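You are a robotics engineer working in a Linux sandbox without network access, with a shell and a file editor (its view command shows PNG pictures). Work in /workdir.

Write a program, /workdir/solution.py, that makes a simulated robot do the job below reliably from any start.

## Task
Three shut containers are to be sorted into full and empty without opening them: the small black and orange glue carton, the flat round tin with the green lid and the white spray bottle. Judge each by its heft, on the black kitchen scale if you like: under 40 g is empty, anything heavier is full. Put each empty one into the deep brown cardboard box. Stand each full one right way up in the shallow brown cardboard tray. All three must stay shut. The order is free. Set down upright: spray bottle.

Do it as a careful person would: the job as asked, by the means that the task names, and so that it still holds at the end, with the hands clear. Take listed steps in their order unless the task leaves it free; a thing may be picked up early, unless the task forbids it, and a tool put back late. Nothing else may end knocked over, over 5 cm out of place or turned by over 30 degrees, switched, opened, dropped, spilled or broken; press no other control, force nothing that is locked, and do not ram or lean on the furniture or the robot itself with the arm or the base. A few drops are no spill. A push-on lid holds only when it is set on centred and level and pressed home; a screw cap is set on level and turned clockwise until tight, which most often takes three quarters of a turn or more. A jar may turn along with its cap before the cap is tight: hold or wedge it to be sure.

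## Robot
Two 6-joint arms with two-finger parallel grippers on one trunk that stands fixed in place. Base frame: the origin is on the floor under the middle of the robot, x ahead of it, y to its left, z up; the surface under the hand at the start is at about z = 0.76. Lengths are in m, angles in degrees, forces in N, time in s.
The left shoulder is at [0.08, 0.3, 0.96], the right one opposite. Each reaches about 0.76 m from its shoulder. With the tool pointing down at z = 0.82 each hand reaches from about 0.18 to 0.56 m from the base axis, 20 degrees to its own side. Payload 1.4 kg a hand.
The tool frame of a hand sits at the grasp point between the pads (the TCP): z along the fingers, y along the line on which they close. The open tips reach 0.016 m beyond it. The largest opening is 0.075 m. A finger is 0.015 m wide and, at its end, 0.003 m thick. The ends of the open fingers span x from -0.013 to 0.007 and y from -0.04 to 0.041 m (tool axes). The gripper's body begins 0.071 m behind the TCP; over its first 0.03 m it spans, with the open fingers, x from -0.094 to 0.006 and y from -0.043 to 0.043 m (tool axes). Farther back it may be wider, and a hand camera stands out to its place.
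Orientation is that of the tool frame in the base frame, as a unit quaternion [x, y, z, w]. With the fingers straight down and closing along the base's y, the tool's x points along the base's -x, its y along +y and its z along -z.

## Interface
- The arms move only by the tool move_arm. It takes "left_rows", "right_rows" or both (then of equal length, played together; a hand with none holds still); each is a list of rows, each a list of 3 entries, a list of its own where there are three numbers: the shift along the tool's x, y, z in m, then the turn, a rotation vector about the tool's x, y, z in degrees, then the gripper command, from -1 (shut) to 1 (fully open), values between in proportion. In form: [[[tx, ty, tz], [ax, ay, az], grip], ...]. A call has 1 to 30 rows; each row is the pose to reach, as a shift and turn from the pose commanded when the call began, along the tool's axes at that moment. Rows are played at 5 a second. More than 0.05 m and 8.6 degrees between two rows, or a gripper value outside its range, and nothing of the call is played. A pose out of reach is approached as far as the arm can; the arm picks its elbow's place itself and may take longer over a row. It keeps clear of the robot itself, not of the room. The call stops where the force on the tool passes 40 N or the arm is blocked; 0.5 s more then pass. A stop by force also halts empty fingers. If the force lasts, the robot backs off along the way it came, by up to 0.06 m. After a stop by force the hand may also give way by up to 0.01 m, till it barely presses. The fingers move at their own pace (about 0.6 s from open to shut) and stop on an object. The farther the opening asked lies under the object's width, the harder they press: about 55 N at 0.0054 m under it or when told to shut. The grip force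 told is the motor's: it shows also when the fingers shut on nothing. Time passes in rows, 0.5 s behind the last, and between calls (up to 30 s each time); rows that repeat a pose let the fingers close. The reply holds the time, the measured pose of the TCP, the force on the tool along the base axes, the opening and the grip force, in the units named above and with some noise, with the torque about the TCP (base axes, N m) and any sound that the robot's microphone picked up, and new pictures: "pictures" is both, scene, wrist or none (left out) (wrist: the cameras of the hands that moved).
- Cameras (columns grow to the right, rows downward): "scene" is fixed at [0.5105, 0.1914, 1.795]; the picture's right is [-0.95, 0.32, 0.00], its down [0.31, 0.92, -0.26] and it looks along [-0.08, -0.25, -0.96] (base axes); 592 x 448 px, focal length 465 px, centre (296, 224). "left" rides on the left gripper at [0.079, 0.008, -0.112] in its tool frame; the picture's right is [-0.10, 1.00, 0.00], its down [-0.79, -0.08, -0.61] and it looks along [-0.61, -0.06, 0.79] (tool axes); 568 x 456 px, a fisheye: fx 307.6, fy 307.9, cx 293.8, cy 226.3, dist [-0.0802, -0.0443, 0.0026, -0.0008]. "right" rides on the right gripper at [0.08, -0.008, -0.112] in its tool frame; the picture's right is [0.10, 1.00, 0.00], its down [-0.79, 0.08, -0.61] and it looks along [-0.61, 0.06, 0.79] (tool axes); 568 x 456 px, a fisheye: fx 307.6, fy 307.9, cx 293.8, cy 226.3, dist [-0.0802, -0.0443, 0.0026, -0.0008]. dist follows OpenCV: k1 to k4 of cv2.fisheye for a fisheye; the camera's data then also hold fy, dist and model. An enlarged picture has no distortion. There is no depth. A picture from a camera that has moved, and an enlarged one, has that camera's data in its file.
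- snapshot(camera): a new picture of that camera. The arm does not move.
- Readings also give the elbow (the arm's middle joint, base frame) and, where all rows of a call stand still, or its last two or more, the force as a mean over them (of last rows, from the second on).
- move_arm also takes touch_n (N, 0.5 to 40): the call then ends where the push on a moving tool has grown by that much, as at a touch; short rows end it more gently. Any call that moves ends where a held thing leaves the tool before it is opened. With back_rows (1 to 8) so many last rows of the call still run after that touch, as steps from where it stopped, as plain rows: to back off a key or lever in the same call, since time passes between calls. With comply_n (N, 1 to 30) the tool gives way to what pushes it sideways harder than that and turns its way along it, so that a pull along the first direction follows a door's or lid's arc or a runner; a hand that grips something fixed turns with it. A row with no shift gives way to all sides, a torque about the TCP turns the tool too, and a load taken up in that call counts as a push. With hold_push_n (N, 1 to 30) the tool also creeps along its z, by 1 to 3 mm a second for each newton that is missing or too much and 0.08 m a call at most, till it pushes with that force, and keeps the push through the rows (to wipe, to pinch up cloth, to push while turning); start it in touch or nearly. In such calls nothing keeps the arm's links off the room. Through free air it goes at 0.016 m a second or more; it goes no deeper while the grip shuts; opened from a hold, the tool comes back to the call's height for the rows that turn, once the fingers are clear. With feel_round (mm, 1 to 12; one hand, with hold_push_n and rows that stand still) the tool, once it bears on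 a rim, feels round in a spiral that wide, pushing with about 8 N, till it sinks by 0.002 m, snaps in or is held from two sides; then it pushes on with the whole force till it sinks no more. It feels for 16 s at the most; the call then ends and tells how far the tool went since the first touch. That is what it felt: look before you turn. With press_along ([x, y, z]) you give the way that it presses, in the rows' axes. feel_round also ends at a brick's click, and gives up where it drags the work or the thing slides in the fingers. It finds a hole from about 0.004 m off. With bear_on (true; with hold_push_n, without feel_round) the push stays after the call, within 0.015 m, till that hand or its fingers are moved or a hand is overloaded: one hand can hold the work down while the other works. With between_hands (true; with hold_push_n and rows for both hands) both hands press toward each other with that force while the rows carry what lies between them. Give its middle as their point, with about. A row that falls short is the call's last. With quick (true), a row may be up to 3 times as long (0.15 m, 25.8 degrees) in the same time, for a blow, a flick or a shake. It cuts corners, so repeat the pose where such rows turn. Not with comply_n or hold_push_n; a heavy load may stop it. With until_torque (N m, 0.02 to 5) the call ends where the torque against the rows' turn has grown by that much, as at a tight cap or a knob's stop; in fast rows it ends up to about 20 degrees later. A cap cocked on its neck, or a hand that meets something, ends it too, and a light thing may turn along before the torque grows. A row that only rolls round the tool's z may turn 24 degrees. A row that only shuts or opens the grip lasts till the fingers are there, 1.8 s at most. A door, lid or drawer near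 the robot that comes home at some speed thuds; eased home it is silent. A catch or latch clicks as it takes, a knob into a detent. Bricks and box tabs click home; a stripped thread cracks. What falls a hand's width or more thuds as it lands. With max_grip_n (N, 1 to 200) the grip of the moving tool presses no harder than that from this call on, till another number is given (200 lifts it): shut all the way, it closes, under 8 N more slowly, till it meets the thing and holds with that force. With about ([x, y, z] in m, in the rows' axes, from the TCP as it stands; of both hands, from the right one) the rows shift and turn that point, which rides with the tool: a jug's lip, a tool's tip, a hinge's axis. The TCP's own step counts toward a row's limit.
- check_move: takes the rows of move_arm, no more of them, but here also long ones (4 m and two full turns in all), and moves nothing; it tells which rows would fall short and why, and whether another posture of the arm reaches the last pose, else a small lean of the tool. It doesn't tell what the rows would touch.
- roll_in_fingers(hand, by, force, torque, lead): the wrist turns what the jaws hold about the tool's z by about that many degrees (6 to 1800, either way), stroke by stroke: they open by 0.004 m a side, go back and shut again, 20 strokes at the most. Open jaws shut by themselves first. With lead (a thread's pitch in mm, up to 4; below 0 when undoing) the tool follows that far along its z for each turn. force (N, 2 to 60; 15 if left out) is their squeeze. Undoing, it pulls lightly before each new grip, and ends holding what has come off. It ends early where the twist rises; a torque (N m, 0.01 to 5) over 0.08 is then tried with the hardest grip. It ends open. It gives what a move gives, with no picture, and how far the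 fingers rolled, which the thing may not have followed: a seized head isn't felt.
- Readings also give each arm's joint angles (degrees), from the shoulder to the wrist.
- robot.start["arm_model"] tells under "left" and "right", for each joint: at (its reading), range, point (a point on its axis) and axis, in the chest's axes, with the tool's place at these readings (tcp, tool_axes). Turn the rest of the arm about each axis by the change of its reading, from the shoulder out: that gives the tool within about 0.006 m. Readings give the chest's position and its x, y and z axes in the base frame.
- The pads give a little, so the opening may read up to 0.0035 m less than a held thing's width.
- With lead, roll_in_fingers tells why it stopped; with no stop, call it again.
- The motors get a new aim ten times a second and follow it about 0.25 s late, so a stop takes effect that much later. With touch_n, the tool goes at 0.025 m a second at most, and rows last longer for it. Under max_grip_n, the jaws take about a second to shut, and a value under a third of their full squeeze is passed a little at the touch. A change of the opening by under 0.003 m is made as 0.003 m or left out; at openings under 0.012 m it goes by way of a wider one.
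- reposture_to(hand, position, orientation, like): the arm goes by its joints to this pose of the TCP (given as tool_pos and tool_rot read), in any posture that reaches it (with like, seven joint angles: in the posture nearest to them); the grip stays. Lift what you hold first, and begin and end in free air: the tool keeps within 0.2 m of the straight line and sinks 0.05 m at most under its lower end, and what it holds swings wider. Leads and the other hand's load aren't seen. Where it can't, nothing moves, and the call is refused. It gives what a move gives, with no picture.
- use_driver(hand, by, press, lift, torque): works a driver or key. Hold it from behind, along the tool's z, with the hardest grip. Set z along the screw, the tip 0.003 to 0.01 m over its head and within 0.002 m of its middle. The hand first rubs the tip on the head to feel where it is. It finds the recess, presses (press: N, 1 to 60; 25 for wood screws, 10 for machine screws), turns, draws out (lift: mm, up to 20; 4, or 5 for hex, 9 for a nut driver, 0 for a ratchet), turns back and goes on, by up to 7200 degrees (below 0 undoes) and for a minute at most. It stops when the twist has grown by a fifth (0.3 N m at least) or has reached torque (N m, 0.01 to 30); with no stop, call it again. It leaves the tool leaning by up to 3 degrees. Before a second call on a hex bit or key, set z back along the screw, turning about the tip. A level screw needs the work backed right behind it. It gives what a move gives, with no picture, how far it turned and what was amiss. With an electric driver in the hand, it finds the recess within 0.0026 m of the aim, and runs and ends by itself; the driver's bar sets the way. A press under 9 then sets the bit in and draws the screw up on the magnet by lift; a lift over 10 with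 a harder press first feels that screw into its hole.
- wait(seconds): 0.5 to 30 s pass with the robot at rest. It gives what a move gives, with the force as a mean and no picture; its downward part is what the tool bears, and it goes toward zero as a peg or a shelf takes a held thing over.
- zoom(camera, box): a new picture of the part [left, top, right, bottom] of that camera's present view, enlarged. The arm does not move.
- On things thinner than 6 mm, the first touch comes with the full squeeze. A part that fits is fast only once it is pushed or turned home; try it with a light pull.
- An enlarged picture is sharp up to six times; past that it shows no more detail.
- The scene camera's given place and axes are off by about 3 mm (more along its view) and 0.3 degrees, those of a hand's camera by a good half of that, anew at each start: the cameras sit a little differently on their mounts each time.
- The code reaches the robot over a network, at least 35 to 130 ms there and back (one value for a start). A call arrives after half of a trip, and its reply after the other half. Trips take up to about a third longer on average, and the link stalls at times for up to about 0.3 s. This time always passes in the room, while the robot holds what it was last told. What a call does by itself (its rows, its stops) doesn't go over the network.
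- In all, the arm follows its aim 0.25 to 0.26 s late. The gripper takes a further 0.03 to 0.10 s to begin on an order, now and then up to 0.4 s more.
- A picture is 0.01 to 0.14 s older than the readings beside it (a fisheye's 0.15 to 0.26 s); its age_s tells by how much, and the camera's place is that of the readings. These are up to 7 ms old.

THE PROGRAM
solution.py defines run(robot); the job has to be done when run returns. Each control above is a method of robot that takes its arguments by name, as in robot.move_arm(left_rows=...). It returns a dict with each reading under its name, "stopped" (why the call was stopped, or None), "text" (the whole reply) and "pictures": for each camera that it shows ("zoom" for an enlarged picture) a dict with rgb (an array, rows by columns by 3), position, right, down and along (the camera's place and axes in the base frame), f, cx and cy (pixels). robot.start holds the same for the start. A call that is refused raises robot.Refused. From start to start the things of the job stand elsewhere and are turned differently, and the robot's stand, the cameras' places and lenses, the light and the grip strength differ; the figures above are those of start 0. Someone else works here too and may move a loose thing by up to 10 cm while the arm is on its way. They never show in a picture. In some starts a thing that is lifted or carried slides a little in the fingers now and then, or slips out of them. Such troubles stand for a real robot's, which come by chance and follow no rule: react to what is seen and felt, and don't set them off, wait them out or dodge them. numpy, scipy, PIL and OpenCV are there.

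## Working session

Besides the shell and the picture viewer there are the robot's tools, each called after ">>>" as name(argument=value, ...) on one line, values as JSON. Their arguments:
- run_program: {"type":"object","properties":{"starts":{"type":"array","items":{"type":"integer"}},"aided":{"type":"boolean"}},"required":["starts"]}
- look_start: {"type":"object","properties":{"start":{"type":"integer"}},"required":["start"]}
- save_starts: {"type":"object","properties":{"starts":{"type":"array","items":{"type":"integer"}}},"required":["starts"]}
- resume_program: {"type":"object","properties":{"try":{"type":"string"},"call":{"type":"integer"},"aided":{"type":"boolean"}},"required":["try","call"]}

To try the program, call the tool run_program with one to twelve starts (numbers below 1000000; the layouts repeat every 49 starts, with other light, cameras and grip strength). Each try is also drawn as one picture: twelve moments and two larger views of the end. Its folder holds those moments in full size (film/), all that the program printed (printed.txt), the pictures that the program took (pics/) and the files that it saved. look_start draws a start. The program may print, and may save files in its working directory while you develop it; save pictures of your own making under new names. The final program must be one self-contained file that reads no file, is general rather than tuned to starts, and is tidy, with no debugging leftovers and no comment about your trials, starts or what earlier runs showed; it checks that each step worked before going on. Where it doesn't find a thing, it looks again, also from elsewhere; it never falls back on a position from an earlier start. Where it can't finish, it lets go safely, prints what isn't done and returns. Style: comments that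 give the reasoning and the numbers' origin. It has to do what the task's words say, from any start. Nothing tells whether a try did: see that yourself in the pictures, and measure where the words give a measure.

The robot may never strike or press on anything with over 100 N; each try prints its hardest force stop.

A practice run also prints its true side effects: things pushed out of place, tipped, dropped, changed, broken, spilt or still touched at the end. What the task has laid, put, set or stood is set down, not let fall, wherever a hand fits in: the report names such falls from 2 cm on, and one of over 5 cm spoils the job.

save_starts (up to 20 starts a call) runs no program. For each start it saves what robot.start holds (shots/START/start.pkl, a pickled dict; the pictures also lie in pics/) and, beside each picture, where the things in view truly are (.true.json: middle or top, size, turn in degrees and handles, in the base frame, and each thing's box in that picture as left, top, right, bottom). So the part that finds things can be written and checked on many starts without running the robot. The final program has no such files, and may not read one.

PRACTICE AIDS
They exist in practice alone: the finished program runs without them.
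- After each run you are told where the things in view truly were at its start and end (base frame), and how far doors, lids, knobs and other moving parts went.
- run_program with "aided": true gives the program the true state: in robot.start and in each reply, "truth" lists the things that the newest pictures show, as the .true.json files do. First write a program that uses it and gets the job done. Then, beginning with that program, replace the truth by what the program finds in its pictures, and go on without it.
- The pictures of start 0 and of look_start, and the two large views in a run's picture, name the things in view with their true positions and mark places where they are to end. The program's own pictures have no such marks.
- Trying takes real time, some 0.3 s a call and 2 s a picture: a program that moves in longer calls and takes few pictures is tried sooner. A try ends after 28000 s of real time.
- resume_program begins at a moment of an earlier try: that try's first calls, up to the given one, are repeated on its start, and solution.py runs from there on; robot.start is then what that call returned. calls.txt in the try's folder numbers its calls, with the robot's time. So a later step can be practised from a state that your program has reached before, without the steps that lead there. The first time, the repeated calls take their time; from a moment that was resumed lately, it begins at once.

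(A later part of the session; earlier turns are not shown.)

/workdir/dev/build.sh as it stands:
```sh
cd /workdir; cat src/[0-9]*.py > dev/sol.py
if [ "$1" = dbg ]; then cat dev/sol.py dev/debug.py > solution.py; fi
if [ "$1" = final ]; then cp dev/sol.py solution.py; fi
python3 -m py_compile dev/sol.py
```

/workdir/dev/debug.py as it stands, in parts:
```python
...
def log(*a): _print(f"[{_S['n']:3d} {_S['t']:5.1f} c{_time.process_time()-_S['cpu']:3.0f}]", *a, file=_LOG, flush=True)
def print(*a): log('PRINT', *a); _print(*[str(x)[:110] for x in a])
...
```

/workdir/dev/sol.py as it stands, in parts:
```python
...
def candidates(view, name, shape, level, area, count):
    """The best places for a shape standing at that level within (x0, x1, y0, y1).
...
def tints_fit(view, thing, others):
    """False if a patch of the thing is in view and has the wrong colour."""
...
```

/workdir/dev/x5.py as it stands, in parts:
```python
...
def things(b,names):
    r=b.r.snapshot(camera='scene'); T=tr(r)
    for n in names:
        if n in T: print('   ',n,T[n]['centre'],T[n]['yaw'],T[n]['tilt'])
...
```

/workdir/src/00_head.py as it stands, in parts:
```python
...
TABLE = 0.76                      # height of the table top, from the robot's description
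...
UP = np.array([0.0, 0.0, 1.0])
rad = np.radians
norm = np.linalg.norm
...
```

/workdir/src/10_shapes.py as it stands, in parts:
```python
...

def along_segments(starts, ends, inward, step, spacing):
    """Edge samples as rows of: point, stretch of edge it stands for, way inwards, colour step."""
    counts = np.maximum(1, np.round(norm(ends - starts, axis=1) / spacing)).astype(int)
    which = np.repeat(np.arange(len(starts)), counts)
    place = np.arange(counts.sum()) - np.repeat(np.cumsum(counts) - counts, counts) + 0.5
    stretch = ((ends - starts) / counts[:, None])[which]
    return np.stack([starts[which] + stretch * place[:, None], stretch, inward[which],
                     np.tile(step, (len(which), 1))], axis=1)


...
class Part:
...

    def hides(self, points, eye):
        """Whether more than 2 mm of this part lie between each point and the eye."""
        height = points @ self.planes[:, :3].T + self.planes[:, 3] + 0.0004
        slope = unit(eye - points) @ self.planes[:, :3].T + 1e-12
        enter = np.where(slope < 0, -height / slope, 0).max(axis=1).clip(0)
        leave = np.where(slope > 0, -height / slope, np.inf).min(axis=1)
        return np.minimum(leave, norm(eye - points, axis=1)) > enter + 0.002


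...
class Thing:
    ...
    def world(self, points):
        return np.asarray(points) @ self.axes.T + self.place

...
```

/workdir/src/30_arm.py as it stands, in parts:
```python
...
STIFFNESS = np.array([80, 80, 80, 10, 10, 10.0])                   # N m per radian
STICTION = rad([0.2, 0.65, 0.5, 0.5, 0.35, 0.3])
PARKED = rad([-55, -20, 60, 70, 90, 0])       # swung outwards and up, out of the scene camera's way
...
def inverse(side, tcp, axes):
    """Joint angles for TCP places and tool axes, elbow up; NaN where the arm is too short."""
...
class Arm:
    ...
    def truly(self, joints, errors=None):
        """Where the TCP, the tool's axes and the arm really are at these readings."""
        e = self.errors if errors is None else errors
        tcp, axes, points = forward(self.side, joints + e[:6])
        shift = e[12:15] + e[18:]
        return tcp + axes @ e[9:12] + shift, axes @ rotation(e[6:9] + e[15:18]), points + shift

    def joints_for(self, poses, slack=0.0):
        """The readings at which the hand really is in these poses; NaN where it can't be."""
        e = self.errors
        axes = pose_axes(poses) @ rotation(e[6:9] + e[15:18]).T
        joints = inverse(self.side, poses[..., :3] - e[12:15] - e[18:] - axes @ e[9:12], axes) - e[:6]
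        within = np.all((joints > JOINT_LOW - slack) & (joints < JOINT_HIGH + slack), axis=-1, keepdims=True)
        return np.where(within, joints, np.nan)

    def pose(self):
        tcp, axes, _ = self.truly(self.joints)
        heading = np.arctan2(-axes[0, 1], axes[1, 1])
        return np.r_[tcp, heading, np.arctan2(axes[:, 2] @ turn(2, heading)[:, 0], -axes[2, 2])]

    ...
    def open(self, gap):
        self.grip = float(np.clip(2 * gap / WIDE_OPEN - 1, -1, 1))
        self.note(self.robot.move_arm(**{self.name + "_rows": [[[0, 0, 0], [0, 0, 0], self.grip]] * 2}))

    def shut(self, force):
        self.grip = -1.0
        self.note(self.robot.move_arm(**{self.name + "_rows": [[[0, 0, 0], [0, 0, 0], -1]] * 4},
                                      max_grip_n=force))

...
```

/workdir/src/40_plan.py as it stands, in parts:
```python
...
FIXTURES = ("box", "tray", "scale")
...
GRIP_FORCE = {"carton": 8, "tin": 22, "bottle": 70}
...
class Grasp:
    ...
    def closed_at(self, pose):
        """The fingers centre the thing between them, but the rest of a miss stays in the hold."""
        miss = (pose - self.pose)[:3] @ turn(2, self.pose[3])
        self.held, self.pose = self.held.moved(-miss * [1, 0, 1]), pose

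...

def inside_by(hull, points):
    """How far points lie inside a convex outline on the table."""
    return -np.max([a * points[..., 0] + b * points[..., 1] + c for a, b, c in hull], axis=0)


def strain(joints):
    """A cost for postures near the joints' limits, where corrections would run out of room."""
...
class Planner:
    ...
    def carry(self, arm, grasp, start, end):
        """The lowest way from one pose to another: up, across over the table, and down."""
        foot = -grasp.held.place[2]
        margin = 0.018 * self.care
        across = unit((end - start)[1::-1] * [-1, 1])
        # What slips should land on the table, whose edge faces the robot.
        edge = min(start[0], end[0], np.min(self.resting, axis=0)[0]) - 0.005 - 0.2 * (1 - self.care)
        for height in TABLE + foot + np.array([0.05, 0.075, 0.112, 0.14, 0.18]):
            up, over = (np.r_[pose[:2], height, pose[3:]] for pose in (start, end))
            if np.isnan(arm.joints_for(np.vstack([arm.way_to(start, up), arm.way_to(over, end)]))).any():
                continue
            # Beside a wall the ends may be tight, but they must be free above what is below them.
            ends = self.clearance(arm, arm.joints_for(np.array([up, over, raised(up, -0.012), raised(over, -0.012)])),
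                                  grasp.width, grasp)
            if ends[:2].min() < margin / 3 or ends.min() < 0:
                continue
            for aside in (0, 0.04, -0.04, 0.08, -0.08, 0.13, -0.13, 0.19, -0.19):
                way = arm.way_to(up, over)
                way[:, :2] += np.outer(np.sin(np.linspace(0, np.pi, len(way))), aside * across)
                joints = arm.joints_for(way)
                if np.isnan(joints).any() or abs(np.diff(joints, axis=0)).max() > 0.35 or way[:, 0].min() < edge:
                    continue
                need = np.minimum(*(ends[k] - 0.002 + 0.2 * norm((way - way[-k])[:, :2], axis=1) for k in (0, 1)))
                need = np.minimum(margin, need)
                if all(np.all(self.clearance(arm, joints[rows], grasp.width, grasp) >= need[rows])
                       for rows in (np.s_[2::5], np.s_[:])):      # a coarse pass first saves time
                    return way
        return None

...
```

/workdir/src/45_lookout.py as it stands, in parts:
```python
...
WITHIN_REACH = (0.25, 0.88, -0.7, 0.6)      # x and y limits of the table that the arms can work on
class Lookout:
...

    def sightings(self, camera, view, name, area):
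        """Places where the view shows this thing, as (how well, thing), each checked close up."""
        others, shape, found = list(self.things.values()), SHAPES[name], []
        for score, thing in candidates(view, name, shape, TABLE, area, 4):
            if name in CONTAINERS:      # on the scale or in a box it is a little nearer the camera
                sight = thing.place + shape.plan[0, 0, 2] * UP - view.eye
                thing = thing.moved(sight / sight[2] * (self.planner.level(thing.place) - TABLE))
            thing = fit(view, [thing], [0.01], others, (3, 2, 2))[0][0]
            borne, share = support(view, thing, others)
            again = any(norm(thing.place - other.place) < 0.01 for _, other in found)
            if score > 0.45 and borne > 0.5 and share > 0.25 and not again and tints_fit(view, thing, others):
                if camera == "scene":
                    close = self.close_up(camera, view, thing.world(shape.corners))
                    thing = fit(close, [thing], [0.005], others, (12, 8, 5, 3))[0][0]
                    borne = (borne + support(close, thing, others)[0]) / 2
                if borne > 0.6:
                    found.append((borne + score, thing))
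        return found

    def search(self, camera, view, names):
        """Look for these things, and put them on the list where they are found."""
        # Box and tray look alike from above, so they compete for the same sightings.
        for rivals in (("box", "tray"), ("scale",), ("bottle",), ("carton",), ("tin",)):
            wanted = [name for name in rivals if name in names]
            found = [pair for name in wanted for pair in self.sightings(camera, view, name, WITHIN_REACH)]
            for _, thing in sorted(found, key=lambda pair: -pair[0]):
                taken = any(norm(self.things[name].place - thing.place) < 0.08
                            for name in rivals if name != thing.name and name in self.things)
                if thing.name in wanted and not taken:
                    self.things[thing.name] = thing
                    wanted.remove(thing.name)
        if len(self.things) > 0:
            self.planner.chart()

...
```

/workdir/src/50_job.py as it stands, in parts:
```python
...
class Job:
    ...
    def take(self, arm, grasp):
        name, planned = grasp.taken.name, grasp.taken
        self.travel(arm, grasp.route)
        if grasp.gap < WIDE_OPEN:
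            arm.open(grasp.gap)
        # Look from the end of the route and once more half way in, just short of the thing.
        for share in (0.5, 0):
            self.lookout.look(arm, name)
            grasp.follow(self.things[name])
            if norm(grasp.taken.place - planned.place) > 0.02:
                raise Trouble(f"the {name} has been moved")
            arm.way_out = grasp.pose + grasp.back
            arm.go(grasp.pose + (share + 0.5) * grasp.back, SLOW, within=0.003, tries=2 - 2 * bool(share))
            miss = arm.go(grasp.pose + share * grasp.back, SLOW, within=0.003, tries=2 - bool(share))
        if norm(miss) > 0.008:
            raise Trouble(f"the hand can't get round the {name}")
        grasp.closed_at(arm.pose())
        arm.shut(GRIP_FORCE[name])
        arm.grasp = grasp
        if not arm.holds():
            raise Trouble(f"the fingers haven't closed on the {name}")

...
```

```bash
cd /workdir; cut -c1-230 runs/014_start6/log.txt
```

```text
[  2   2.9 c  0]    go left [369.5 297.  955.3  -0.7   0.6] miss [-0.3 -0.1  1.  -0.1 -0.2] load 0.0 heft -1.4 gap 75.0
[  6  10.4 c  0]    go right [ 367.1 -297.4  954.3    0.6    0. ] miss [-1.9  0.   0.1  0.1 -0.2] load 0.0 heft -0.2 gap 75.0
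[ 13  14.9 c  1]    sightings scene box [(1.83, [465.0, -212.0]), (1.78, [384.0, 248.0]), (1.63, [450.0, -207.0])]
[ 17  14.9 c  2]    sightings scene tray [(1.8, [385.0, 255.0]), (1.63, [467.0, -236.0]), (1.64, [442.0, -234.0]), (1.58, [465.0, -246.0])]
[ 18  14.9 c  3]    sightings scene scale [(1.75, [438.0, -463.0])]
[ 19  14.9 c  4]    sightings scene bottle [(1.74, [582.0, 69.0])]
[ 20  14.9 c  5]    sightings scene carton [(1.94, [375.0, -52.0])]
[ 22  14.9 c  6]    sightings scene tin [(2.0, [505.0, -47.0]), (1.6, [576.0, 68.0])]
[ 22  14.9 c  6] survey box:0.90/1.00 tray:0.74/1.00 scale:0.76/1.00 bottle:0.83/1.00 carton:0.94/1.00 tin:1.00/1.00
[ 22  14.9 c  6]       box[ 464.9 -212.3  760. ]@159 err[5.9 2.7 0. ]@1
[ 22  14.9 c  6]       tray[385.5 255.  760. ]@82 err[1.5 1.  0. ]@-0
[ 22  14.9 c  6]       scale[ 437.5 -463.4  760. ]@0 err[7.5 6.6 0. ]@0
[ 22  14.9 c  6]       bottle[581.7  68.9 760. ]@-11 err[2.8 2.6 0. ]@2
[ 22  14.9 c  6]       carton[375.4 -52.4 760. ]@-29 err[5.2 2.  0. ]@0
[ 22  14.9 c  6]       tin[505.3 -46.8 760. ]@0 err[5.3 3.2 0. ]@0
[ 24  25.9 c 10] look left None dpose [10.5 10.2  2.3  2.8 -4.1] dthing None box:0.94/0.94 tray:0.35/0.59 scale:0.57/0.57 bottle:0.47/0.34 carton:0.59/1.00 tin:0.51/0.84 
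[ 26  33.3 c 10] look left None dpose [ -5.  -11.4  -4.6   0.1   1. ] dthing None tray:0.57/0.66 bottle:0.66/0.46 
[ 28  39.3 c 11] look left None dpose [-2.9  3.6  0.8 -0.5  1.1] dthing None box:0.83/0.64 tray:0.70/0.27 bottle:0.25/0.36 carton:0.66/1.00 tin:0.54/1.00 
[ 32  50.3 c 14] look right None dpose [ 3.9  5.8  1.4  0.4 -0.1] dthing None box:0.58/0.89 tray:0.79/1.00 scale:0.35/0.33 carton:0.28/1.00 tin:0.55/0.87 
[ 34  55.6 c 14] look right None dpose [ 2.1 -2.   2.1  0.5  0. ] dthing None box:0.76/0.89 tray:0.78/1.00 scale:0.51/0.40 bottle:0.46/0.29 carton:0.51/0.56 tin:0.25/0.25 
[ 36  59.9 c 15] look right None dpose [ 1.7 -1.6 -4.9 -0.4 -0.4] dthing None box:0.70/0.69 tray:0.76/0.30 bottle:0.41/0.33 carton:0.73/0.28 tin:0.54/1.00 
[ 39  67.3 c 15] survey box:0.89/1.00 tray:0.73/1.00 scale:0.77/1.00 bottle:0.86/1.00 carton:0.95/1.00 tin:1.00/1.00
[ 39  67.3 c 15] TAKE right carton [374.8 -52.1 787.  151.3 -10. ] gap 0.075 cost 0.5 care 1 0.01 skew -180
[ 42  77.2 c 16] look right carton dpose [ 1.3  3.9 -0.2  0.2 -0.1] dthing [-0.7  0.8] box:0.58/0.38 tray:0.58/0.68 carton:1.00/1.00 tin:1.00/0.59 carton[374.7 -51.6 760. ]@-29 err[4.5 2.8 0. ]@0
[ 43  79.7 c 16]    go right [374.1 -51.3 847.  151.1 -10. ] miss [ 0.   0.3 -1.5  0.1 -0.1] load 0.0 heft -0.1 gap 75.0
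[ 44  81.9 c 16]    go right [374.1 -51.3 817.  151.1 -10. ] miss [-0.8  0.1 -0.9  0.1  0.1] load 0.0 heft 0.3 gap 75.0
[ 45  81.9 c 16] look right carton dpose [-0.  -0.7 -0.  -0.  -0.1] dthing [-0.3  0.2] box:0.37/0.31 tray:0.69/0.60 carton:1.00/1.00 tin:1.00/0.49 carton[374.4 -51.4 760. ]@-29 err[4.3 3.  0. ]@0
[ 46  83.7 c 16]    go right [373.9 -51.1 817.  151.  -10. ] miss [-1.6 -1.3 -0.6  0.   0. ] load 0.0 heft 0.1 gap 75.0
[ 47  85.8 c 16]    go right [373.9 -51.1 787.  151.  -10. ] miss [-0.6 -0.5 -0.5  0.1 -0. ] load 0.0 heft 0.1 gap 75.0
[ 48  90.0 c 16]    shut gap 33.1 [371.6 -53.5 782.9 151.2  -9.9]
[ 49  92.0 c 16]    go right [373.3 -51.6 801.6 151.1 -10. ] miss [-0.7 -0.6 -1.3  0.1  0.1] load 0.0 heft 0.2 gap 33.1
[ 50  93.5 c 16]    go right [373.3 -51.6 811.6 151.1 -10. ] miss [-1.2 -0.8 -1.1  0.2  0.1] load 0.0 heft 0.2 gap 33.1
[ 50  93.5 c 16] DELIVER scale [ 437.8 -462.6  804.6   75.3  -10. ] height 94 care 1 0.01
[ 53  99.9 c 18]    sightings scene scale [(1.63, [438.0, -464.0])]
[ 53  99.9 c 18] survey box:0.91/1.00 tray:0.74/1.00 scale:0.69/0.80 bottle:0.85/1.00 carton:0.00/0.00 tin:1.00/1.00
[ 53  99.9 c 18]       scale[ 437.6 -464.   760. ]@1 err[7.6 6.  0. ]@1
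[ 53  99.9 c 18]       carton[ 436.  -463.2  871.7]@-105 err[3.8 4.6 1.7]@0
[ 54  99.9 c 18] look right scale dpose [ 0.8  0.3  4.1 -0.   0.2] dthing [-3.1 -2.8] scale:0.89/0.80 carton:0.79/0.54 scale[ 434.5 -466.7  760. ]@0 err[4.5 3.3 0. ]@0
[ 54  99.9 c 18] SETDOWN [ 434.7 -465.9  804.6   75.1  -10. ] at [ 437.  -462.   902.3   75.2  -10.1]
[ 55 103.4 c 18]    go right [ 434.7 -465.9  902.3   75.1  -10. ] miss [ 0.2  0.3 -0.6 -0.  -0.1] load 0.0 heft -0.2 gap 33.1
[ 56 107.0 c 18]    go right [ 434.7 -465.9  816.6   75.1  -10. ] miss [-0.8  0.4 -0.3  0.1 -0.1] load 0.0 heft -0.2 gap 33.1
[ 57 109.0 c 18]    go right [ 434.7 -465.9  799.6   75.1  -10. ] miss [-0.6 -0.7  5.6  0.  -0.3] load 0.0 heft -1.0 gap 33.1
[ 58 110.5 c 18]    go right [ 434.7 -465.9  803.1   75.1  -10. ] miss [-0.3 -0.2  2.3  0.1 -0.3] load 0.0 heft -0.8 gap 33.1
[ 60 115.4 c 18]    go right [ 434.4 -466.1  865.4   75.2  -10.4] miss [-1.1  1.3 -1.4 -0.   0.2] load 0.0 heft 0.4 gap 46.2
[ 61 115.4 c 19] look right carton dpose [-0.3 -0.2 -1.3 -0.1 -0.3] dthing [-1.1  0.2] scale:0.97/0.82 carton:0.89/1.00 carton[ 433.  -466.7  778. ]@-105 err[3.8 5.  0. ]@-0
[ 63 121.1 c 19] look right scale dpose [-2.7  1.3  1.1  0.1  0.9] dthing [ 2.5 -1.9] box:0.65/0.63 scale:0.76/0.84 carton:0.64/0.84 scale[ 436.9 -468.6  760. ]@0 err[6.9 1.4 0. ]@0
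[ 65 121.1 c 19] read 6
[ 65 121.1 c 19] PRINT The carton weighs 6 g.
[ 70 127.4 c 20]    sightings scene scale [(1.76, [438.0, -463.0])]
[ 70 127.4 c 20] survey box:0.86/1.00 tray:0.73/1.00 scale:0.77/1.00 bottle:0.85/1.00 carton:0.82/1.00 tin:1.00/1.00
[ 70 127.4 c 20]       scale[ 437.5 -463.4  760. ]@0 err[7.5 6.6 0. ]@0
[ 70 127.4 c 20]       carton[ 433.  -466.7  778. ]@-105 err[3.8 5.  0. ]@-0
[ 70 127.4 c 21] TAKE right carton [ 434.3 -461.9  803.  -105.2    0. ] gap 0.075 cost 0.0 care 1 0.01 skew 0
[ 72 133.5 c 21] look right carton dpose [ 2.9  0.  -0.2  0.  -1.4] dthing [ 1.8 -0.3] scale:0.91/0.80 carton:0.65/1.00 carton[ 434.8 -467.   778. ]@-105 err[5.6 4.7 0. ]@0
[ 73 135.5 c 21]    go right [ 436.1 -462.2  863.  -104.9    0. ] miss [-0.8  0.7 -0.2 -0.  -0.1] load 0.0 heft -0.1 gap 75.0
[ 74 137.8 c 21]    go right [ 436.1 -462.2  833.  -104.9    0. ] miss [-1.1 -0.3 -1.4 -0.1  0. ] load 0.0 heft 0.4 gap 75.0
[ 75 137.8 c 21] look right carton dpose [ 0.2  0.5 -0.5  0.  -0.4] dthing [0.9 1.4] scale:0.93/0.75 carton:0.89/1.00 carton[ 435.7 -465.6  778. ]@-105 err[6.6 6.1 0. ]@0
[ 76 139.5 c 21]    go right [ 437.  -460.8  833.  -104.9    0. ] miss [-1.8  0.2 -0.6  0.1 -0.3] load 0.0 heft -0.4 gap 75.0
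[ 77 141.7 c 21]    go right [ 437.  -460.8  803.  -104.9    0. ] miss [ 0.1 -0.7 -0.7  0.2  0. ] load 0.0 heft 0.1 gap 75.0
[ 78 145.8 c 21]    shut gap 33.1 [ 434.3 -459.3  798.7 -105.1    0.3]
[ 79 147.8 c 21]    go right [ 437.1 -461.5  817.3 -104.7    0. ] miss [-2.   0.6 -2.2 -0.  -0. ] load 0.0 heft 0.6 gap 33.1
[ 80 149.4 c 21]    go right [ 437.1 -461.5  827.3 -104.7    0. ] miss [-1.6  0.9 -2.1  0.1 -0. ] load 0.0 heft 0.5 gap 33.1
[ 80 149.4 c 21] DELIVER box [ 460.9 -210.8  788.3  -21.2    0. ] height 108 care 1 0.01
[ 82 155.8 c 21] survey box:0.91/0.64 tray:0.72/1.00 scale:0.54/0.16 bottle:0.84/1.00 carton:0.23/0.46 tin:1.00/1.00
[ 82 155.8 c 21]       carton[ 463.5 -211.2  871.5]@-21 err[ 4.   6.5 -3.5]@1
[ 83 155.8 c 22] look right box dpose [ 0.8 -0.1 -1.1 -0.2  0.7] dthing [-0.2  3.5] box:0.93/0.51 scale:0.67/0.88 bottle:0.73/0.28 carton:0.22/0.63 tin:0.43/1.00 box[ 464.8 -208.9  760. ]@158 err[5.8 6.1 0. ]@0
[ 83 155.8 c 22] SETDOWN [ 460.8 -207.3  788.3  -21.6    0. ] at [ 460.3 -209.7  894.7  -21.7    0.3]
[ 84 157.8 c 22]    go right [ 460.8 -207.3  894.7  -21.6    0. ] miss [-0.5  0.4  0.4 -0.   0. ] load 0.0 heft -0.0 gap 33.1
[ 85 161.6 c 22]    go right [ 460.8 -207.3  800.3  -21.6    0. ] miss [ 0.6 -0.8 -0.6 -0.1  0. ] load 0.0 heft 0.1 gap 33.1
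[ 86 163.6 c 22]    go right [ 460.8 -207.3  783.3  -21.6    0. ] miss [-0.2 -0.  -0.3 -0.   0.1] load 0.0 heft 0.5 gap 33.1
[ 87 164.9 c 22]    go right [ 460.8 -207.3  781.   -21.6    0. ] miss [ 0.3 -0.   2.  -0.   0.1] load 0.0 heft -0.5 gap 33.1
[ 89 169.5 c 22]    go right [ 461.1 -207.3  843.   -21.6    0.1] miss [-1.2 -0.2 -1.   0.  -0.4] load 0.0 heft -0.4 gap 46.2
[ 90 169.5 c 22] look right carton dpose [-0.9 -0.3 -0.2  0.   0.2] dthing [1.5 0.6] box:0.86/0.47 scale:0.78/0.52 bottle:0.83/0.20 carton:0.94/1.00 tin:0.27/1.00 carton[ 466.6 -208.3  764. ]@-21 err[6.1 6.3 0. ]@1
[ 95 179.8 c 22] survey box:0.70/1.00 tray:0.74/1.00 scale:0.76/1.00 bottle:0.84/1.00 carton:0.70/1.00 tin:1.00/1.00
[ 95 179.8 c 22]       box[ 464.8 -208.9  760. ]@158 err[5.8 6.1 0. ]@0
[ 95 179.8 c 22]       carton[ 466.6 -208.3  764. ]@-21 err[6.1 6.3 0. ]@1
[ 95 179.8 c 23] TAKE right tin [498.8 -46.8 780.5  -0.4  25. ] gap 0.075 cost 0.9 care 1 0.01 skew -0
[ 98 188.3 c 23] look right tin dpose [ 1.2 -2.6 -0.9  0.1 -0.1] dthing [1.7 2.8] box:0.96/0.43 bottle:0.63/0.35 carton:1.00/0.35 tin:0.97/1.00 tin[507. -44. 760.]@0 err[7. 6. 0.]@0
[ 99 190.4 c 23]    go right [500.5 -44.  840.5  -0.4  25. ] miss [-1.1 -0.7 -0.2  0.2 -0.1] load 0.0 heft 0.1 gap 75.0
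[100 192.6 c 23]    go right [500.5 -44.  810.5  -0.4  25. ] miss [-0.  -0.6 -0.6 -0.  -0. ] load 0.0 heft -0.2 gap 75.0
[101 192.6 c 24] look right tin dpose [0.7 0.  0.4 0.1 0.3] dthing [ 1.  -0.9] box:0.99/0.46 bottle:0.64/0.30 tin:1.00/1.00 tin[508.  -44.9 760. ]@0 err[8.  5.1 0. ]@0
[102 194.4 c 24]    go right [501.5 -44.8 810.5  -0.4  25. ] miss [-1.7 -1.4 -1.1 -0.1 -0.4] load 0.0 heft 0.6 gap 75.0
[104 198.1 c 24]    go right [501.5 -44.8 780.5  -0.4  25. ] miss [ 0.5  0.2  1.9 -0.1 -0.2] load 0.0 heft 0.6 gap 75.0
[105 200.1 c 24]    shut gap 65.8 [501.7 -44.6 782.4  -0.4  24.9]
[106 201.9 c 24]    go right [501.9 -44.6 797.4  -0.5  24.8] miss [-3.2 -2.2 -5.1  0.  -0.8] load 0.0 heft 1.1 gap 65.8
[107 203.4 c 24]    go right [501.9 -44.6 807.4  -0.5  24.8] miss [-3.2 -1.8 -5.2  0.2 -0.9] load 0.0 heft 1.3 gap 65.8
[107 203.4 c 24] DELIVER scale [ 434.5 -458.2  800.4  -60.    24.8] height 94 care 1 0.01
[110 209.9 c 25]    sightings scene scale []
[110 209.9 c 25] survey box:0.68/1.00 tray:0.72/1.00 scale:0.66/0.72 bottle:0.87/1.00 carton:0.67/1.00 tin:0.86/0.20
[110 209.9 c 25]       tin[ 434.3 -463.   869.6]@-60 err[ 6.3  1.  -0.4]@-0
[111 209.9 c 25] look right scale dpose [-0.9  1.7  2.7 -0.  -0.1] dthing [-1.9 -5.6] scale:0.90/0.70 tin:0.71/0.75 scale[ 435.7 -468.9  760. ]@0 err[5.7 1.1 0. ]@0
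[111 209.9 c 25] SETDOWN [ 432.6 -463.7  800.4  -60.1   24.8] at [ 430.3 -456.1  894.7  -60.2   24.1]
[112 213.5 c 25]    go right [ 432.6 -463.7  894.7  -60.1   24.8] miss [ 0.1  0.3 -2.2 -0.2 -0.1] load 0.0 heft -0.1 gap 65.8
[113 217.1 c 25]    go right [ 432.6 -463.7  812.4  -60.1   24.8] miss [-2.1  1.2 -2.9 -0.  -0.5] load 0.0 heft 0.8 gap 65.8
[114 219.0 c 25]    go right [ 432.6 -463.7  795.4  -60.1   24.8] miss [-1.8  0.4  6.1 -0.  -0.1] load 0.0 heft 1.0 gap 65.8
[115 220.8 c 25]    go right [ 432.6 -463.7  799.5  -60.1   24.8] miss [ 0.7 -0.4  2.6  0.   0.2] load 0.0 heft -0.0 gap 65.8
[117 225.2 c 25]    go right [ 433.3 -464.1  862.   -60.1   25. ] miss [-1.2  0.3 -1.  -0.1 -0.1] load 0.0 heft 0.2 gap 75.0
[118 225.2 c 26] look right tin dpose [-0.9 -0.7 -0.7  0.   0.1] dthing [ 1.6 -0.4] scale:0.89/0.81 tin:1.00/1.00 tin[ 437.9 -469.7  778. ]@-60 err[6.9 2.3 0. ]@-0
[120 228.2 c 26] look right scale dpose [-2.7  0.3  1.9  0.5  0.1] dthing [-0.6  1.8] box:0.45/0.59 scale:0.83/0.90 carton:0.91/0.29 tin:0.71/1.00 scale[ 435.1 -467.1  760. ]@0 err[5.1 2.9 0. ]@0
[122 228.2 c 26] read 57
[122 228.2 c 26] PRINT The tin weighs 57 g.
[126 233.2 c 27]    sightings scene scale [(1.76, [438.0, -463.0])]
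[126 233.2 c 27] survey box:0.72/1.00 tray:0.74/1.00 scale:0.77/1.00 bottle:0.84/1.00 carton:0.66/1.00 tin:1.00/1.00
[126 233.2 c 27]       scale[ 437.6 -463.4  760. ]@0 err[7.6 6.6 0. ]@0
[126 233.2 c 27]       tin[ 437.9 -469.7  778. ]@-60 err[6.9 2.3 0. ]@-0
[126 233.2 c 28] TAKE right tin [ 431.3 -466.7  798.3  -24.2   31. ] gap 0.075 cost 0.6 care 1 0.01 skew 36
[128 239.7 c 28] look right tin dpose [ 2.3  0.7 -1.7 -0.3  0.3] dthing [0.4 2.9] box:0.83/0.31 scale:0.90/0.64 tin:1.00/1.00 tin[ 438.3 -466.8  778. ]@-60 err[7.3 5.2 0. ]@-0
[129 241.7 c 28]    go right [ 431.7 -463.8  858.3  -24.2   31. ] miss [-1.2  0.6 -2.2  0.1 -0.4] load 0.0 heft 0.3 gap 75.0
[130 244.0 c 28]    go right [ 431.7 -463.8  828.3  -24.2   31. ] miss [-1.2 -0.2 -1.2  0.  -0.1] load 0.0 heft -0.1 gap 75.0
[131 244.0 c 28] look right tin dpose [ 0.2  0.4 -0.4  0.1 -0. ] dthing [-0.2  0.5] box:0.83/0.29 scale:0.92/0.70 tin:1.00/1.00 tin[ 438.1 -466.3  778. ]@-60 err[7.1 5.7 0. ]@-0
[132 246.0 c 28]    go right [ 431.6 -463.4  828.3  -24.2   31. ] miss [-1.3  0.  -1.4 -0.1 -0.4] load 0.0 heft 0.5 gap 75.0
[133 248.4 c 28]    go right [ 431.6 -463.4  798.3  -24.2   31. ] miss [-1.6  0.1 -1.2 -0.2 -0.3] load 0.0 heft 0.2 gap 75.0
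[134 250.4 c 28]    shut gap 64.9 [ 430.1 -463.4  797.   -24.3   30.9]
[135 252.3 c 28]    go right [ 429.9 -463.2  812.2  -24.3   30.7] miss [-3.5  1.2 -3.5  0.  -0.8] load 0.0 heft 0.8 gap 64.9
[136 253.9 c 29]    go right [ 429.9 -463.2  822.2  -24.3   30.7] miss [-2.1  1.  -2.8  0.  -0.7] load 0.0 heft 0.8 gap 64.9
[136 253.9 c 29] DELIVER tray [375.3 176.9 783.2  87.6  30.7] height 108 care 1 0.01
[140 263.1 c 30]    sightings scene scale [(1.74, [438.0, -463.0])]
[140 263.1 c 30] survey box:0.75/1.00 tray:0.74/0.51 scale:0.75/1.00 bottle:0.85/1.00 carton:0.63/1.00 tin:0.00/0.00
[140 263.1 c 30]       scale[ 437.6 -463.3  760. ]@0 err[7.6 6.7 0. ]@0
[140 263.1 c 30]       tin[374.2 184.1 869.7]@52 err[6.2 9.1 5.7]@0
[141 263.1 c 30] look right tray dpose [-0.1 -1.7 -3.6 -0.1 -1. ] dthing [2.8 6.1] tray:0.84/0.67 tin:0.09/0.65 tray[388.2 261.  760. ]@81 err[4.2 7.  0. ]@-1
[141 263.1 c 30] SETDOWN [376.4 183.2 783.2  86.3  30.7] at [373.7 173.6 885.3  87.4  29.2]
[142 266.3 c 30]    go right [376.4 183.2 885.3  86.3  30.7] miss [ 0.6 -0.  -1.1 -0.1 -0.1] load 0.0 heft 0.1 gap 64.9
[143 270.1 c 30]    go right [376.4 183.2 795.2  86.3  30.7] miss [-1.7 -0.8 -2.7  0.  -0.3] load 0.0 heft 0.2 gap 64.9
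[144 272.0 c 30]    go right [376.4 183.2 778.2  86.3  30.7] miss [-0.  -0.8  5.7 -0.1  0. ] load 0.0 heft 0.3 gap 64.9
[145 273.6 c 30]    go right [376.4 183.2 781.9  86.3  30.7] miss [ 0.2  0.8  2.3 -0.1  0.1] load 0.0 heft 0.2 gap 64.9
[147 277.9 c 30]    go right [376.6 184.  844.2  86.3  30.8] miss [-0.6 -1.7 -4.4  0.  -0.6] load 0.0 heft 0.7 gap 75.0
[148 277.9 c 30] look right tin dpose [-0.1 -0.4 -2.2 -0.1 -0.7] dthing [-0.2 -1.7] tray:0.88/0.82 tin:0.72/1.00 tin[377. 191. 764.]@51 err[5. 6. 0.]@0
[153 288.3 c 32]    sightings scene scale [(1.74, [438.0, -463.0])]
[153 288.3 c 32] survey box:0.71/1.00 tray:0.69/0.97 scale:0.74/1.00 bottle:0.83/1.00 carton:0.66/1.00 tin:0.44/1.00
[153 288.3 c 32]       tray[388.2 261.  760. ]@81 err[4.2 7.  0. ]@-1
[153 288.3 c 32]       scale[ 437.5 -463.4  760. ]@0 err[7.5 6.6 0. ]@0
[153 288.3 c 32]       tin[377. 191. 764.]@51 err[5. 6. 0.]@0
[153 288.3 c 33] TAKE left bottle [ 581.    69.1 1009.9  -11.4   48. ] gap 0.075 cost 0.2 care 1 0.01 skew 0
[155 297.6 c 33] look left bottle dpose [-0.9  2.2 -0.   0.2 -0.5] dthing [8.1 0.5] box:0.96/0.21 bottle:0.75/0.71 bottle[589.8  69.4 760. ]@-13 err[10.9  3.1  0. ]@-0
[156 299.4 c 33]    go left [ 534.9   82.1 1060.1  -13.    48. ] miss [ 0.8  0.1  0.3  0.2 -0. ] load 0.0 heft 0.1 gap 75.0
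[157 301.6 c 33]    go left [ 562.    75.9 1035.   -13.    48. ] miss [ 0.4  0.1  0.9 -0.  -0. ] load 0.0 heft 0.2 gap 75.0
[158 301.6 c 34] look left bottle dpose [-1.3 -0.2 -0.1 -0.2  0. ] dthing [-0.2  3.1] box:0.88/0.15 bottle:0.61/0.67 bottle[589.6  72.5 760. ]@-11 err[10.7  6.2  0. ]@2
[159 303.4 c 34]    go left [ 561.6   78.  1035.   -11.2   48. ] miss [-0.9 -1.1  0.2 -0.2 -0.3] load 0.0 heft 0.5 gap 75.0
[160 305.5 c 34]    go left [ 588.9   72.6 1009.9  -11.2   48. ] miss [-0.3  0.1  1.1 -0.2 -0.1] load 0.0 heft 0.3 gap 75.0
[161 307.3 c 34]    shut gap 23.9 [ 590.6   72.2 1012.1  -11.4   48.3]
[162 308.9 c 34]    go left [ 588.7   72.7 1026.   -11.3   47.9] miss [  1.4  -1.5 -12.7  -0.2  -1. ] load 0.0 heft -0.1 gap 23.9
[163 310.8 c 34]    go left [ 588.7   72.7 1026.   -11.3   47.9] miss [  0.9   0.  -10.9   0.1  -1.2] load 1.5 heft 1.8 gap 23.9
[164 312.4 c 34]    go left [ 588.7   72.7 1026.   -11.3   47.9] miss [  0.6  -0.7 -10.2  -0.   -1.2] load 3.0 heft 3.5 gap 23.9
[165 314.0 c 34]    go left [ 588.7   72.7 1026.   -11.3   47.9] miss [  0.3   0.1 -10.1  -0.1  -1. ] load 4.5 heft 4.7 gap 23.9
[166 315.7 c 34]    go left [ 588.7   72.7 1026.   -11.3   47.9] miss [-0.4 -0.2 -8.9 -0.  -1.2] load 6.0 heft 6.7 gap 23.9
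[167 317.3 c 34]    go left [ 588.7   72.7 1036.   -11.3   47.9] miss [-3.1  2.2 -6.  -0.  -1.3] load 6.0 heft 6.9 gap 23.9
[167 317.3 c 34] PRINT The bottle weighs about 707 g.
[167 317.3 c 34] DELIVER tray [ 395.5  309.8 1015.    35.7   47.9] height 46 care 1 0.01
[173 325.1 c 35]    sightings scene tray [(1.62, [463.0, -245.0]), (1.69, [440.0, -239.0]), (1.57, [445.0, -227.0])]
[174 325.1 c 36]    sightings scene scale [(1.76, [438.0, -463.0])]
[174 325.1 c 36] survey box:0.69/1.00 tray:0.66/0.48 scale:0.76/1.00 bottle:0.00/0.00 carton:0.64/1.00 tin:0.59/0.69
[174 325.1 c 36]       scale[ 437.5 -463.4  760. ]@0 err[7.5 6.6 0. ]@0
[174 325.1 c 36]       bottle[394.2 310.3 806.9]@36 err[ 3.7  4.6 13.9]@-0
[174 325.1 c 36] SETDOWN [ 395.5  309.8 1015.    35.7   47.9] at [ 393.4  309.7 1057.9   35.7   47.2]
[175 328.8 c 36]    go left [ 395.5  309.8 1057.9   35.7   47.9] miss [-1.2  0.1 -0.9 -0.3 -0.5] load 6.9 heft 7.7 gap 23.9
[176 330.8 c 36]    go left [ 395.5  309.8 1027.    35.7   47.9] miss [-1.1 -0.7  1.3 -0.  -0.5] load 6.9 heft 7.9 gap 23.9
[177 332.7 c 36]    go left [ 395.5  309.8 1010.    35.7   47.9] miss [ 0.1  1.9 16.4 -0.9  1.6] load 6.9 heft 6.6 gap 23.9
[178 336.1 c 36]    go left [ 395.5  309.8 1024.3   35.7   47.9] miss [3.7 1.3 0.2 0.1 0.8] load 0.0 heft -1.4 gap 23.9
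[180 341.1 c 36]    go left [ 354.1  278.4 1074.8   35.8   48.6] miss [-0.2 -0.   0.5 -0.   0.2] load 0.0 heft -0.2 gap 58.9
[181 341.1 c 36] look left bottle dpose [ 0.2  0.  -2.2  0.2  0.1] dthing [ 2.2 -2.9] bottle:0.69/0.66 bottle[402.2 308.8 764. ]@35 err[5.8 2.  0. ]@-1
[186 347.6 c 38]    sightings scene scale [(1.76, [438.0, -463.0])]
[186 347.6 c 38] survey box:0.73/1.00 tray:0.73/0.91 scale:0.75/1.00 bottle:0.70/0.97 carton:0.68/1.00 tin:0.44/1.00
[186 347.6 c 38]       scale[ 437.5 -463.4  760. ]@0 err[7.5 6.6 0. ]@0
[186 347.6 c 38]       bottle[402.2 308.8 764. ]@35 err[5.8 2.  0. ]@-1
[186 347.6 c 38] PRINT All three are sorted.
[186 347.6 c 38] END
```

View /workdir/runs/014_start6/film.png

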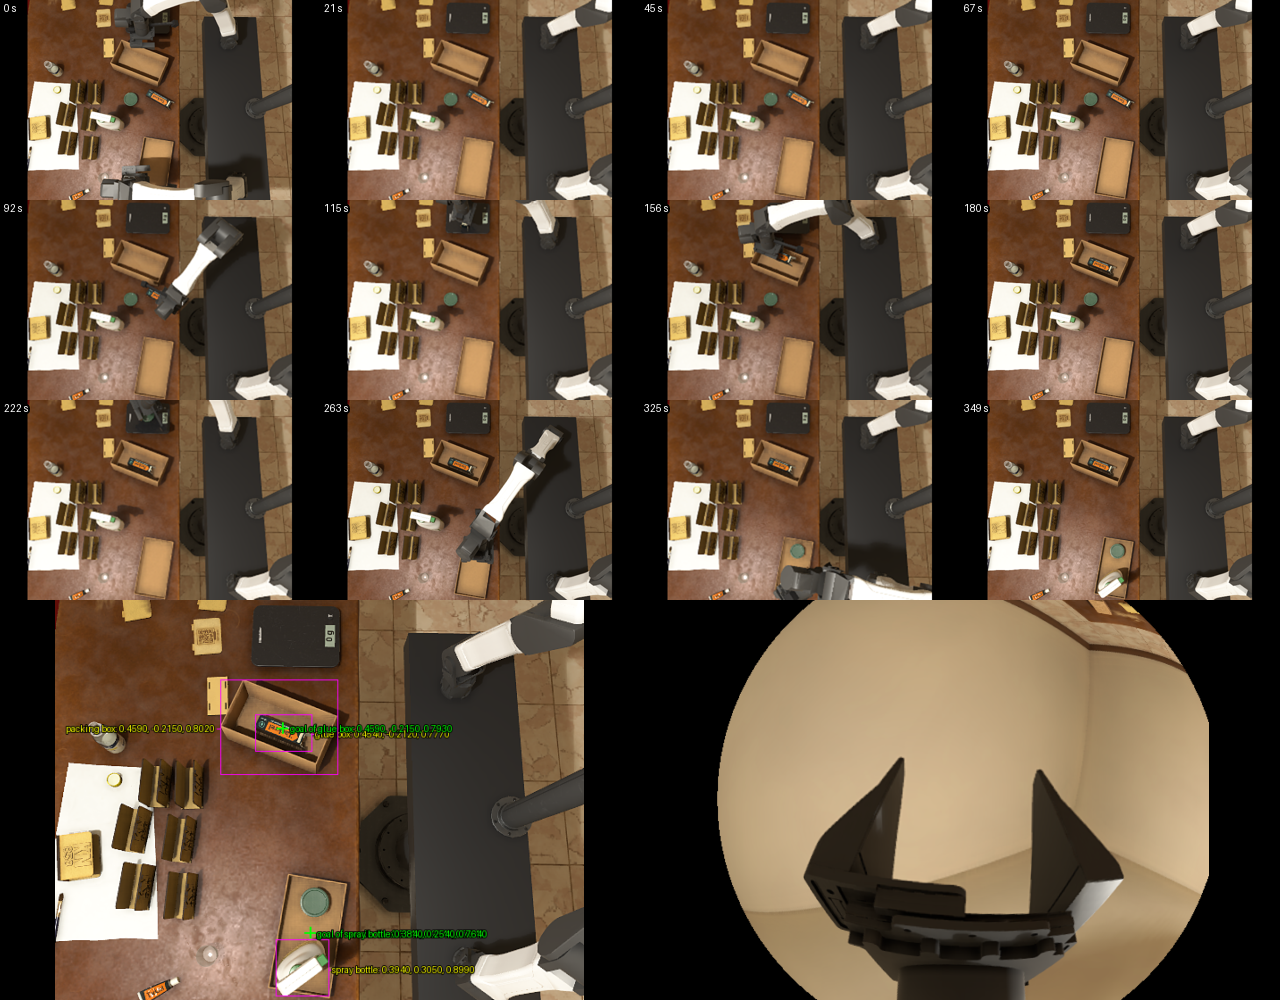

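```bash
cd /workdir; python3 - <<'E'
p='src/50_job.py'; s=open(p).read()
s=s.replace("""        grasp.closed_at(arm.pose())
        arm.shut(GRIP_FORCE[name])
""","""        arm.shut(GRIP_FORCE[name])
        grasp.closed_at(arm.pose())
""")
open(p,'w').write(s)
p='src/30_arm.py'; s=open(p).read()
s=s.replace("""STICTION = rad(""","""FLEX = 0.001                       # m per N by which a loaded hand hangs lower than it is read
STICTION = rad(""")
s=s.replace("shift = e[12:15] + e[18:]\n","shift = e[12:15] + e[18:] - FLEX * self.load * UP\n")
s=s.replace("""        joints = inverse(self.side, poses[..., :3] - e[12:15] - e[18:] - axes @ e[9:12], axes) - e[:6]
""","""        shift = e[12:15] + e[18:] - FLEX * self.load * UP
        joints = inverse(self.side, poses[..., :3] - shift - axes @ e[9:12], axes) - e[:6]
""")
open(p,'w').write(s)
p='src/40_plan.py'; s=open(p).read()
s=s.replace("[0.05, 0.075, 0.112, 0.14, 0.18]","[0.056, 0.08, 0.112, 0.14, 0.18]")
open(p,'w').write(s)
p='src/10_shapes.py'; s=open(p).read()
s=s.replace("""    def hides(self, points, eye):
        points, eye =""","""    def overlaps(self, other):
        \"\"\"Whether the two would stand on the same ground, by more than a measuring error.\"\"\"
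        ground = ConvexHull(self.world(self.shape.corners)[:, :2]).equations
        return inside_by(ground, np.vstack([other.world(other.shape.skin), other.place])).max() > 0.008

    def hides(self, points, eye):
        points, eye =""")
s=s.replace('''def along_segments(''','''def inside_by(hull, points):
    """How far points lie inside a convex outline on the table."""
    return -np.max([a * points[..., 0] + b * points[..., 1] + c for a, b, c in hull], axis=0)


def along_segments(''')
open(p,'w').write(s)
p='src/40_plan.py'; s=open(p).read()
s=s.replace('''def inside_by(hull, points):
    """How far points lie inside a convex outline on the table."""
    return -np.max([a * points[..., 0] + b * points[..., 1] + c for a, b, c in hull], axis=0)


''','')
open(p,'w').write(s)
p='src/45_lookout.py'; s=open(p).read()
s=s.replace("""                taken = any(norm(self.things[name].place - thing.place) < 0.08
                            for name in rivals if name != thing.name and name in self.things)
                if thing.name in wanted and not taken:
""","""                if thing.name in wanted and not self.taken(thing, names):
""")
s=s.replace('''    def sightings(self''','''    def taken(self, thing, unsure):
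        """Whether a known thing of the same kind stands there already."""
        return any(other.overlaps(thing) for name, other in self.things.items()
                   if name not in unsure and name != thing.name and (name in FIXTURES) == (thing.name in FIXTURES))

    def sightings(self''')
s=s.replace("""        # Box and tray look alike from above, so they compete for the same sightings.
""","""        unsure = set(names)
        # Box and tray look alike from above, so they compete for the same sightings.
""")
s=s.replace("""            wanted = [name for name in rivals if name in names]
            found = [pair for name in wanted for pair in self.sightings(camera, view, name, WITHIN_REACH)]
            for _, thing in sorted(found, key=lambda pair: -pair[0]):
                if thing.name in wanted and not self.taken(thing, names):
                    self.things[thing.name] = thing
                    wanted.remove(thing.name)
""","""            found = [pair for name in rivals if name in names for pair in self.sightings(camera, view, name, unsure)]
            for _, thing in sorted(found, key=lambda pair: -pair[0]):
                if thing.name in unsure and not self.taken(thing, unsure):
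                    self.things[thing.name] = thing
                    unsure.remove(thing.name)
""")
s=s.replace("def sightings(self, camera, view, name, area):","def sightings(self, camera, view, name, unsure):")
s=s.replace("candidates(view, name, shape, TABLE, area, 4)","candidates(view, name, shape, TABLE, WITHIN_REACH, 4)")
s=s.replace("""            if score > 0.45 and borne > 0.5 and share > 0.25 and not again and tints_fit(view, thing, others):
""","""            if (score > 0.45 and borne > 0.5 and share > 0.25 and tints_fit(view, thing, others)
                    and not again and not self.taken(thing, unsure)):
""")
open(p,'w').write(s)
E
cat > dev/sum.py <<'E'
import sys,glob,re,os
for d in sorted(glob.glob('/workdir/runs/*_start*')):
    if int(os.path.basename(d)[:3])>=int(sys.argv[1]) and int(os.path.basename(d)[:3])<=int(sys.argv[2] if len(sys.argv)>2 else 999) and os.path.exists(d+'/log.txt'):
        L=open(d+'/log.txt').read().split('\n'); out=[]
        for l in L:
            m=re.search(r'\] (TAKE (\w)\w+ (\w)\w+ \[.*? (\S+)\] gap (\S+) cost (\S+) care (\S+) \S+ skew (\S+)|DELIVER (\w\w)|PRINT (Trying.*|Not done.*)|LOSE (\w+)|LOOKAROUND (.*)|SOUND (.*)|Traceback)',l)
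            if not m: continue
            if m[2]: out.append(f"{m[3]}{m[2].upper()}{float(m[4]):.0f}"+(f"/sk{m[8]}" if m[3]=='b' else '')+('!' if m[7]!='1' else ''))
            elif m[9]: out.append('>'+m[9])
            else: out.append('<<'+l[1:4].strip()+' '+m[1][:70].replace('PRINT Trying again: ','')+'>>')
        print(os.path.basename(d),' '.join(out),L[-2][:17])
E
sh dev/build.sh dbg
```

```text
(no output)
```

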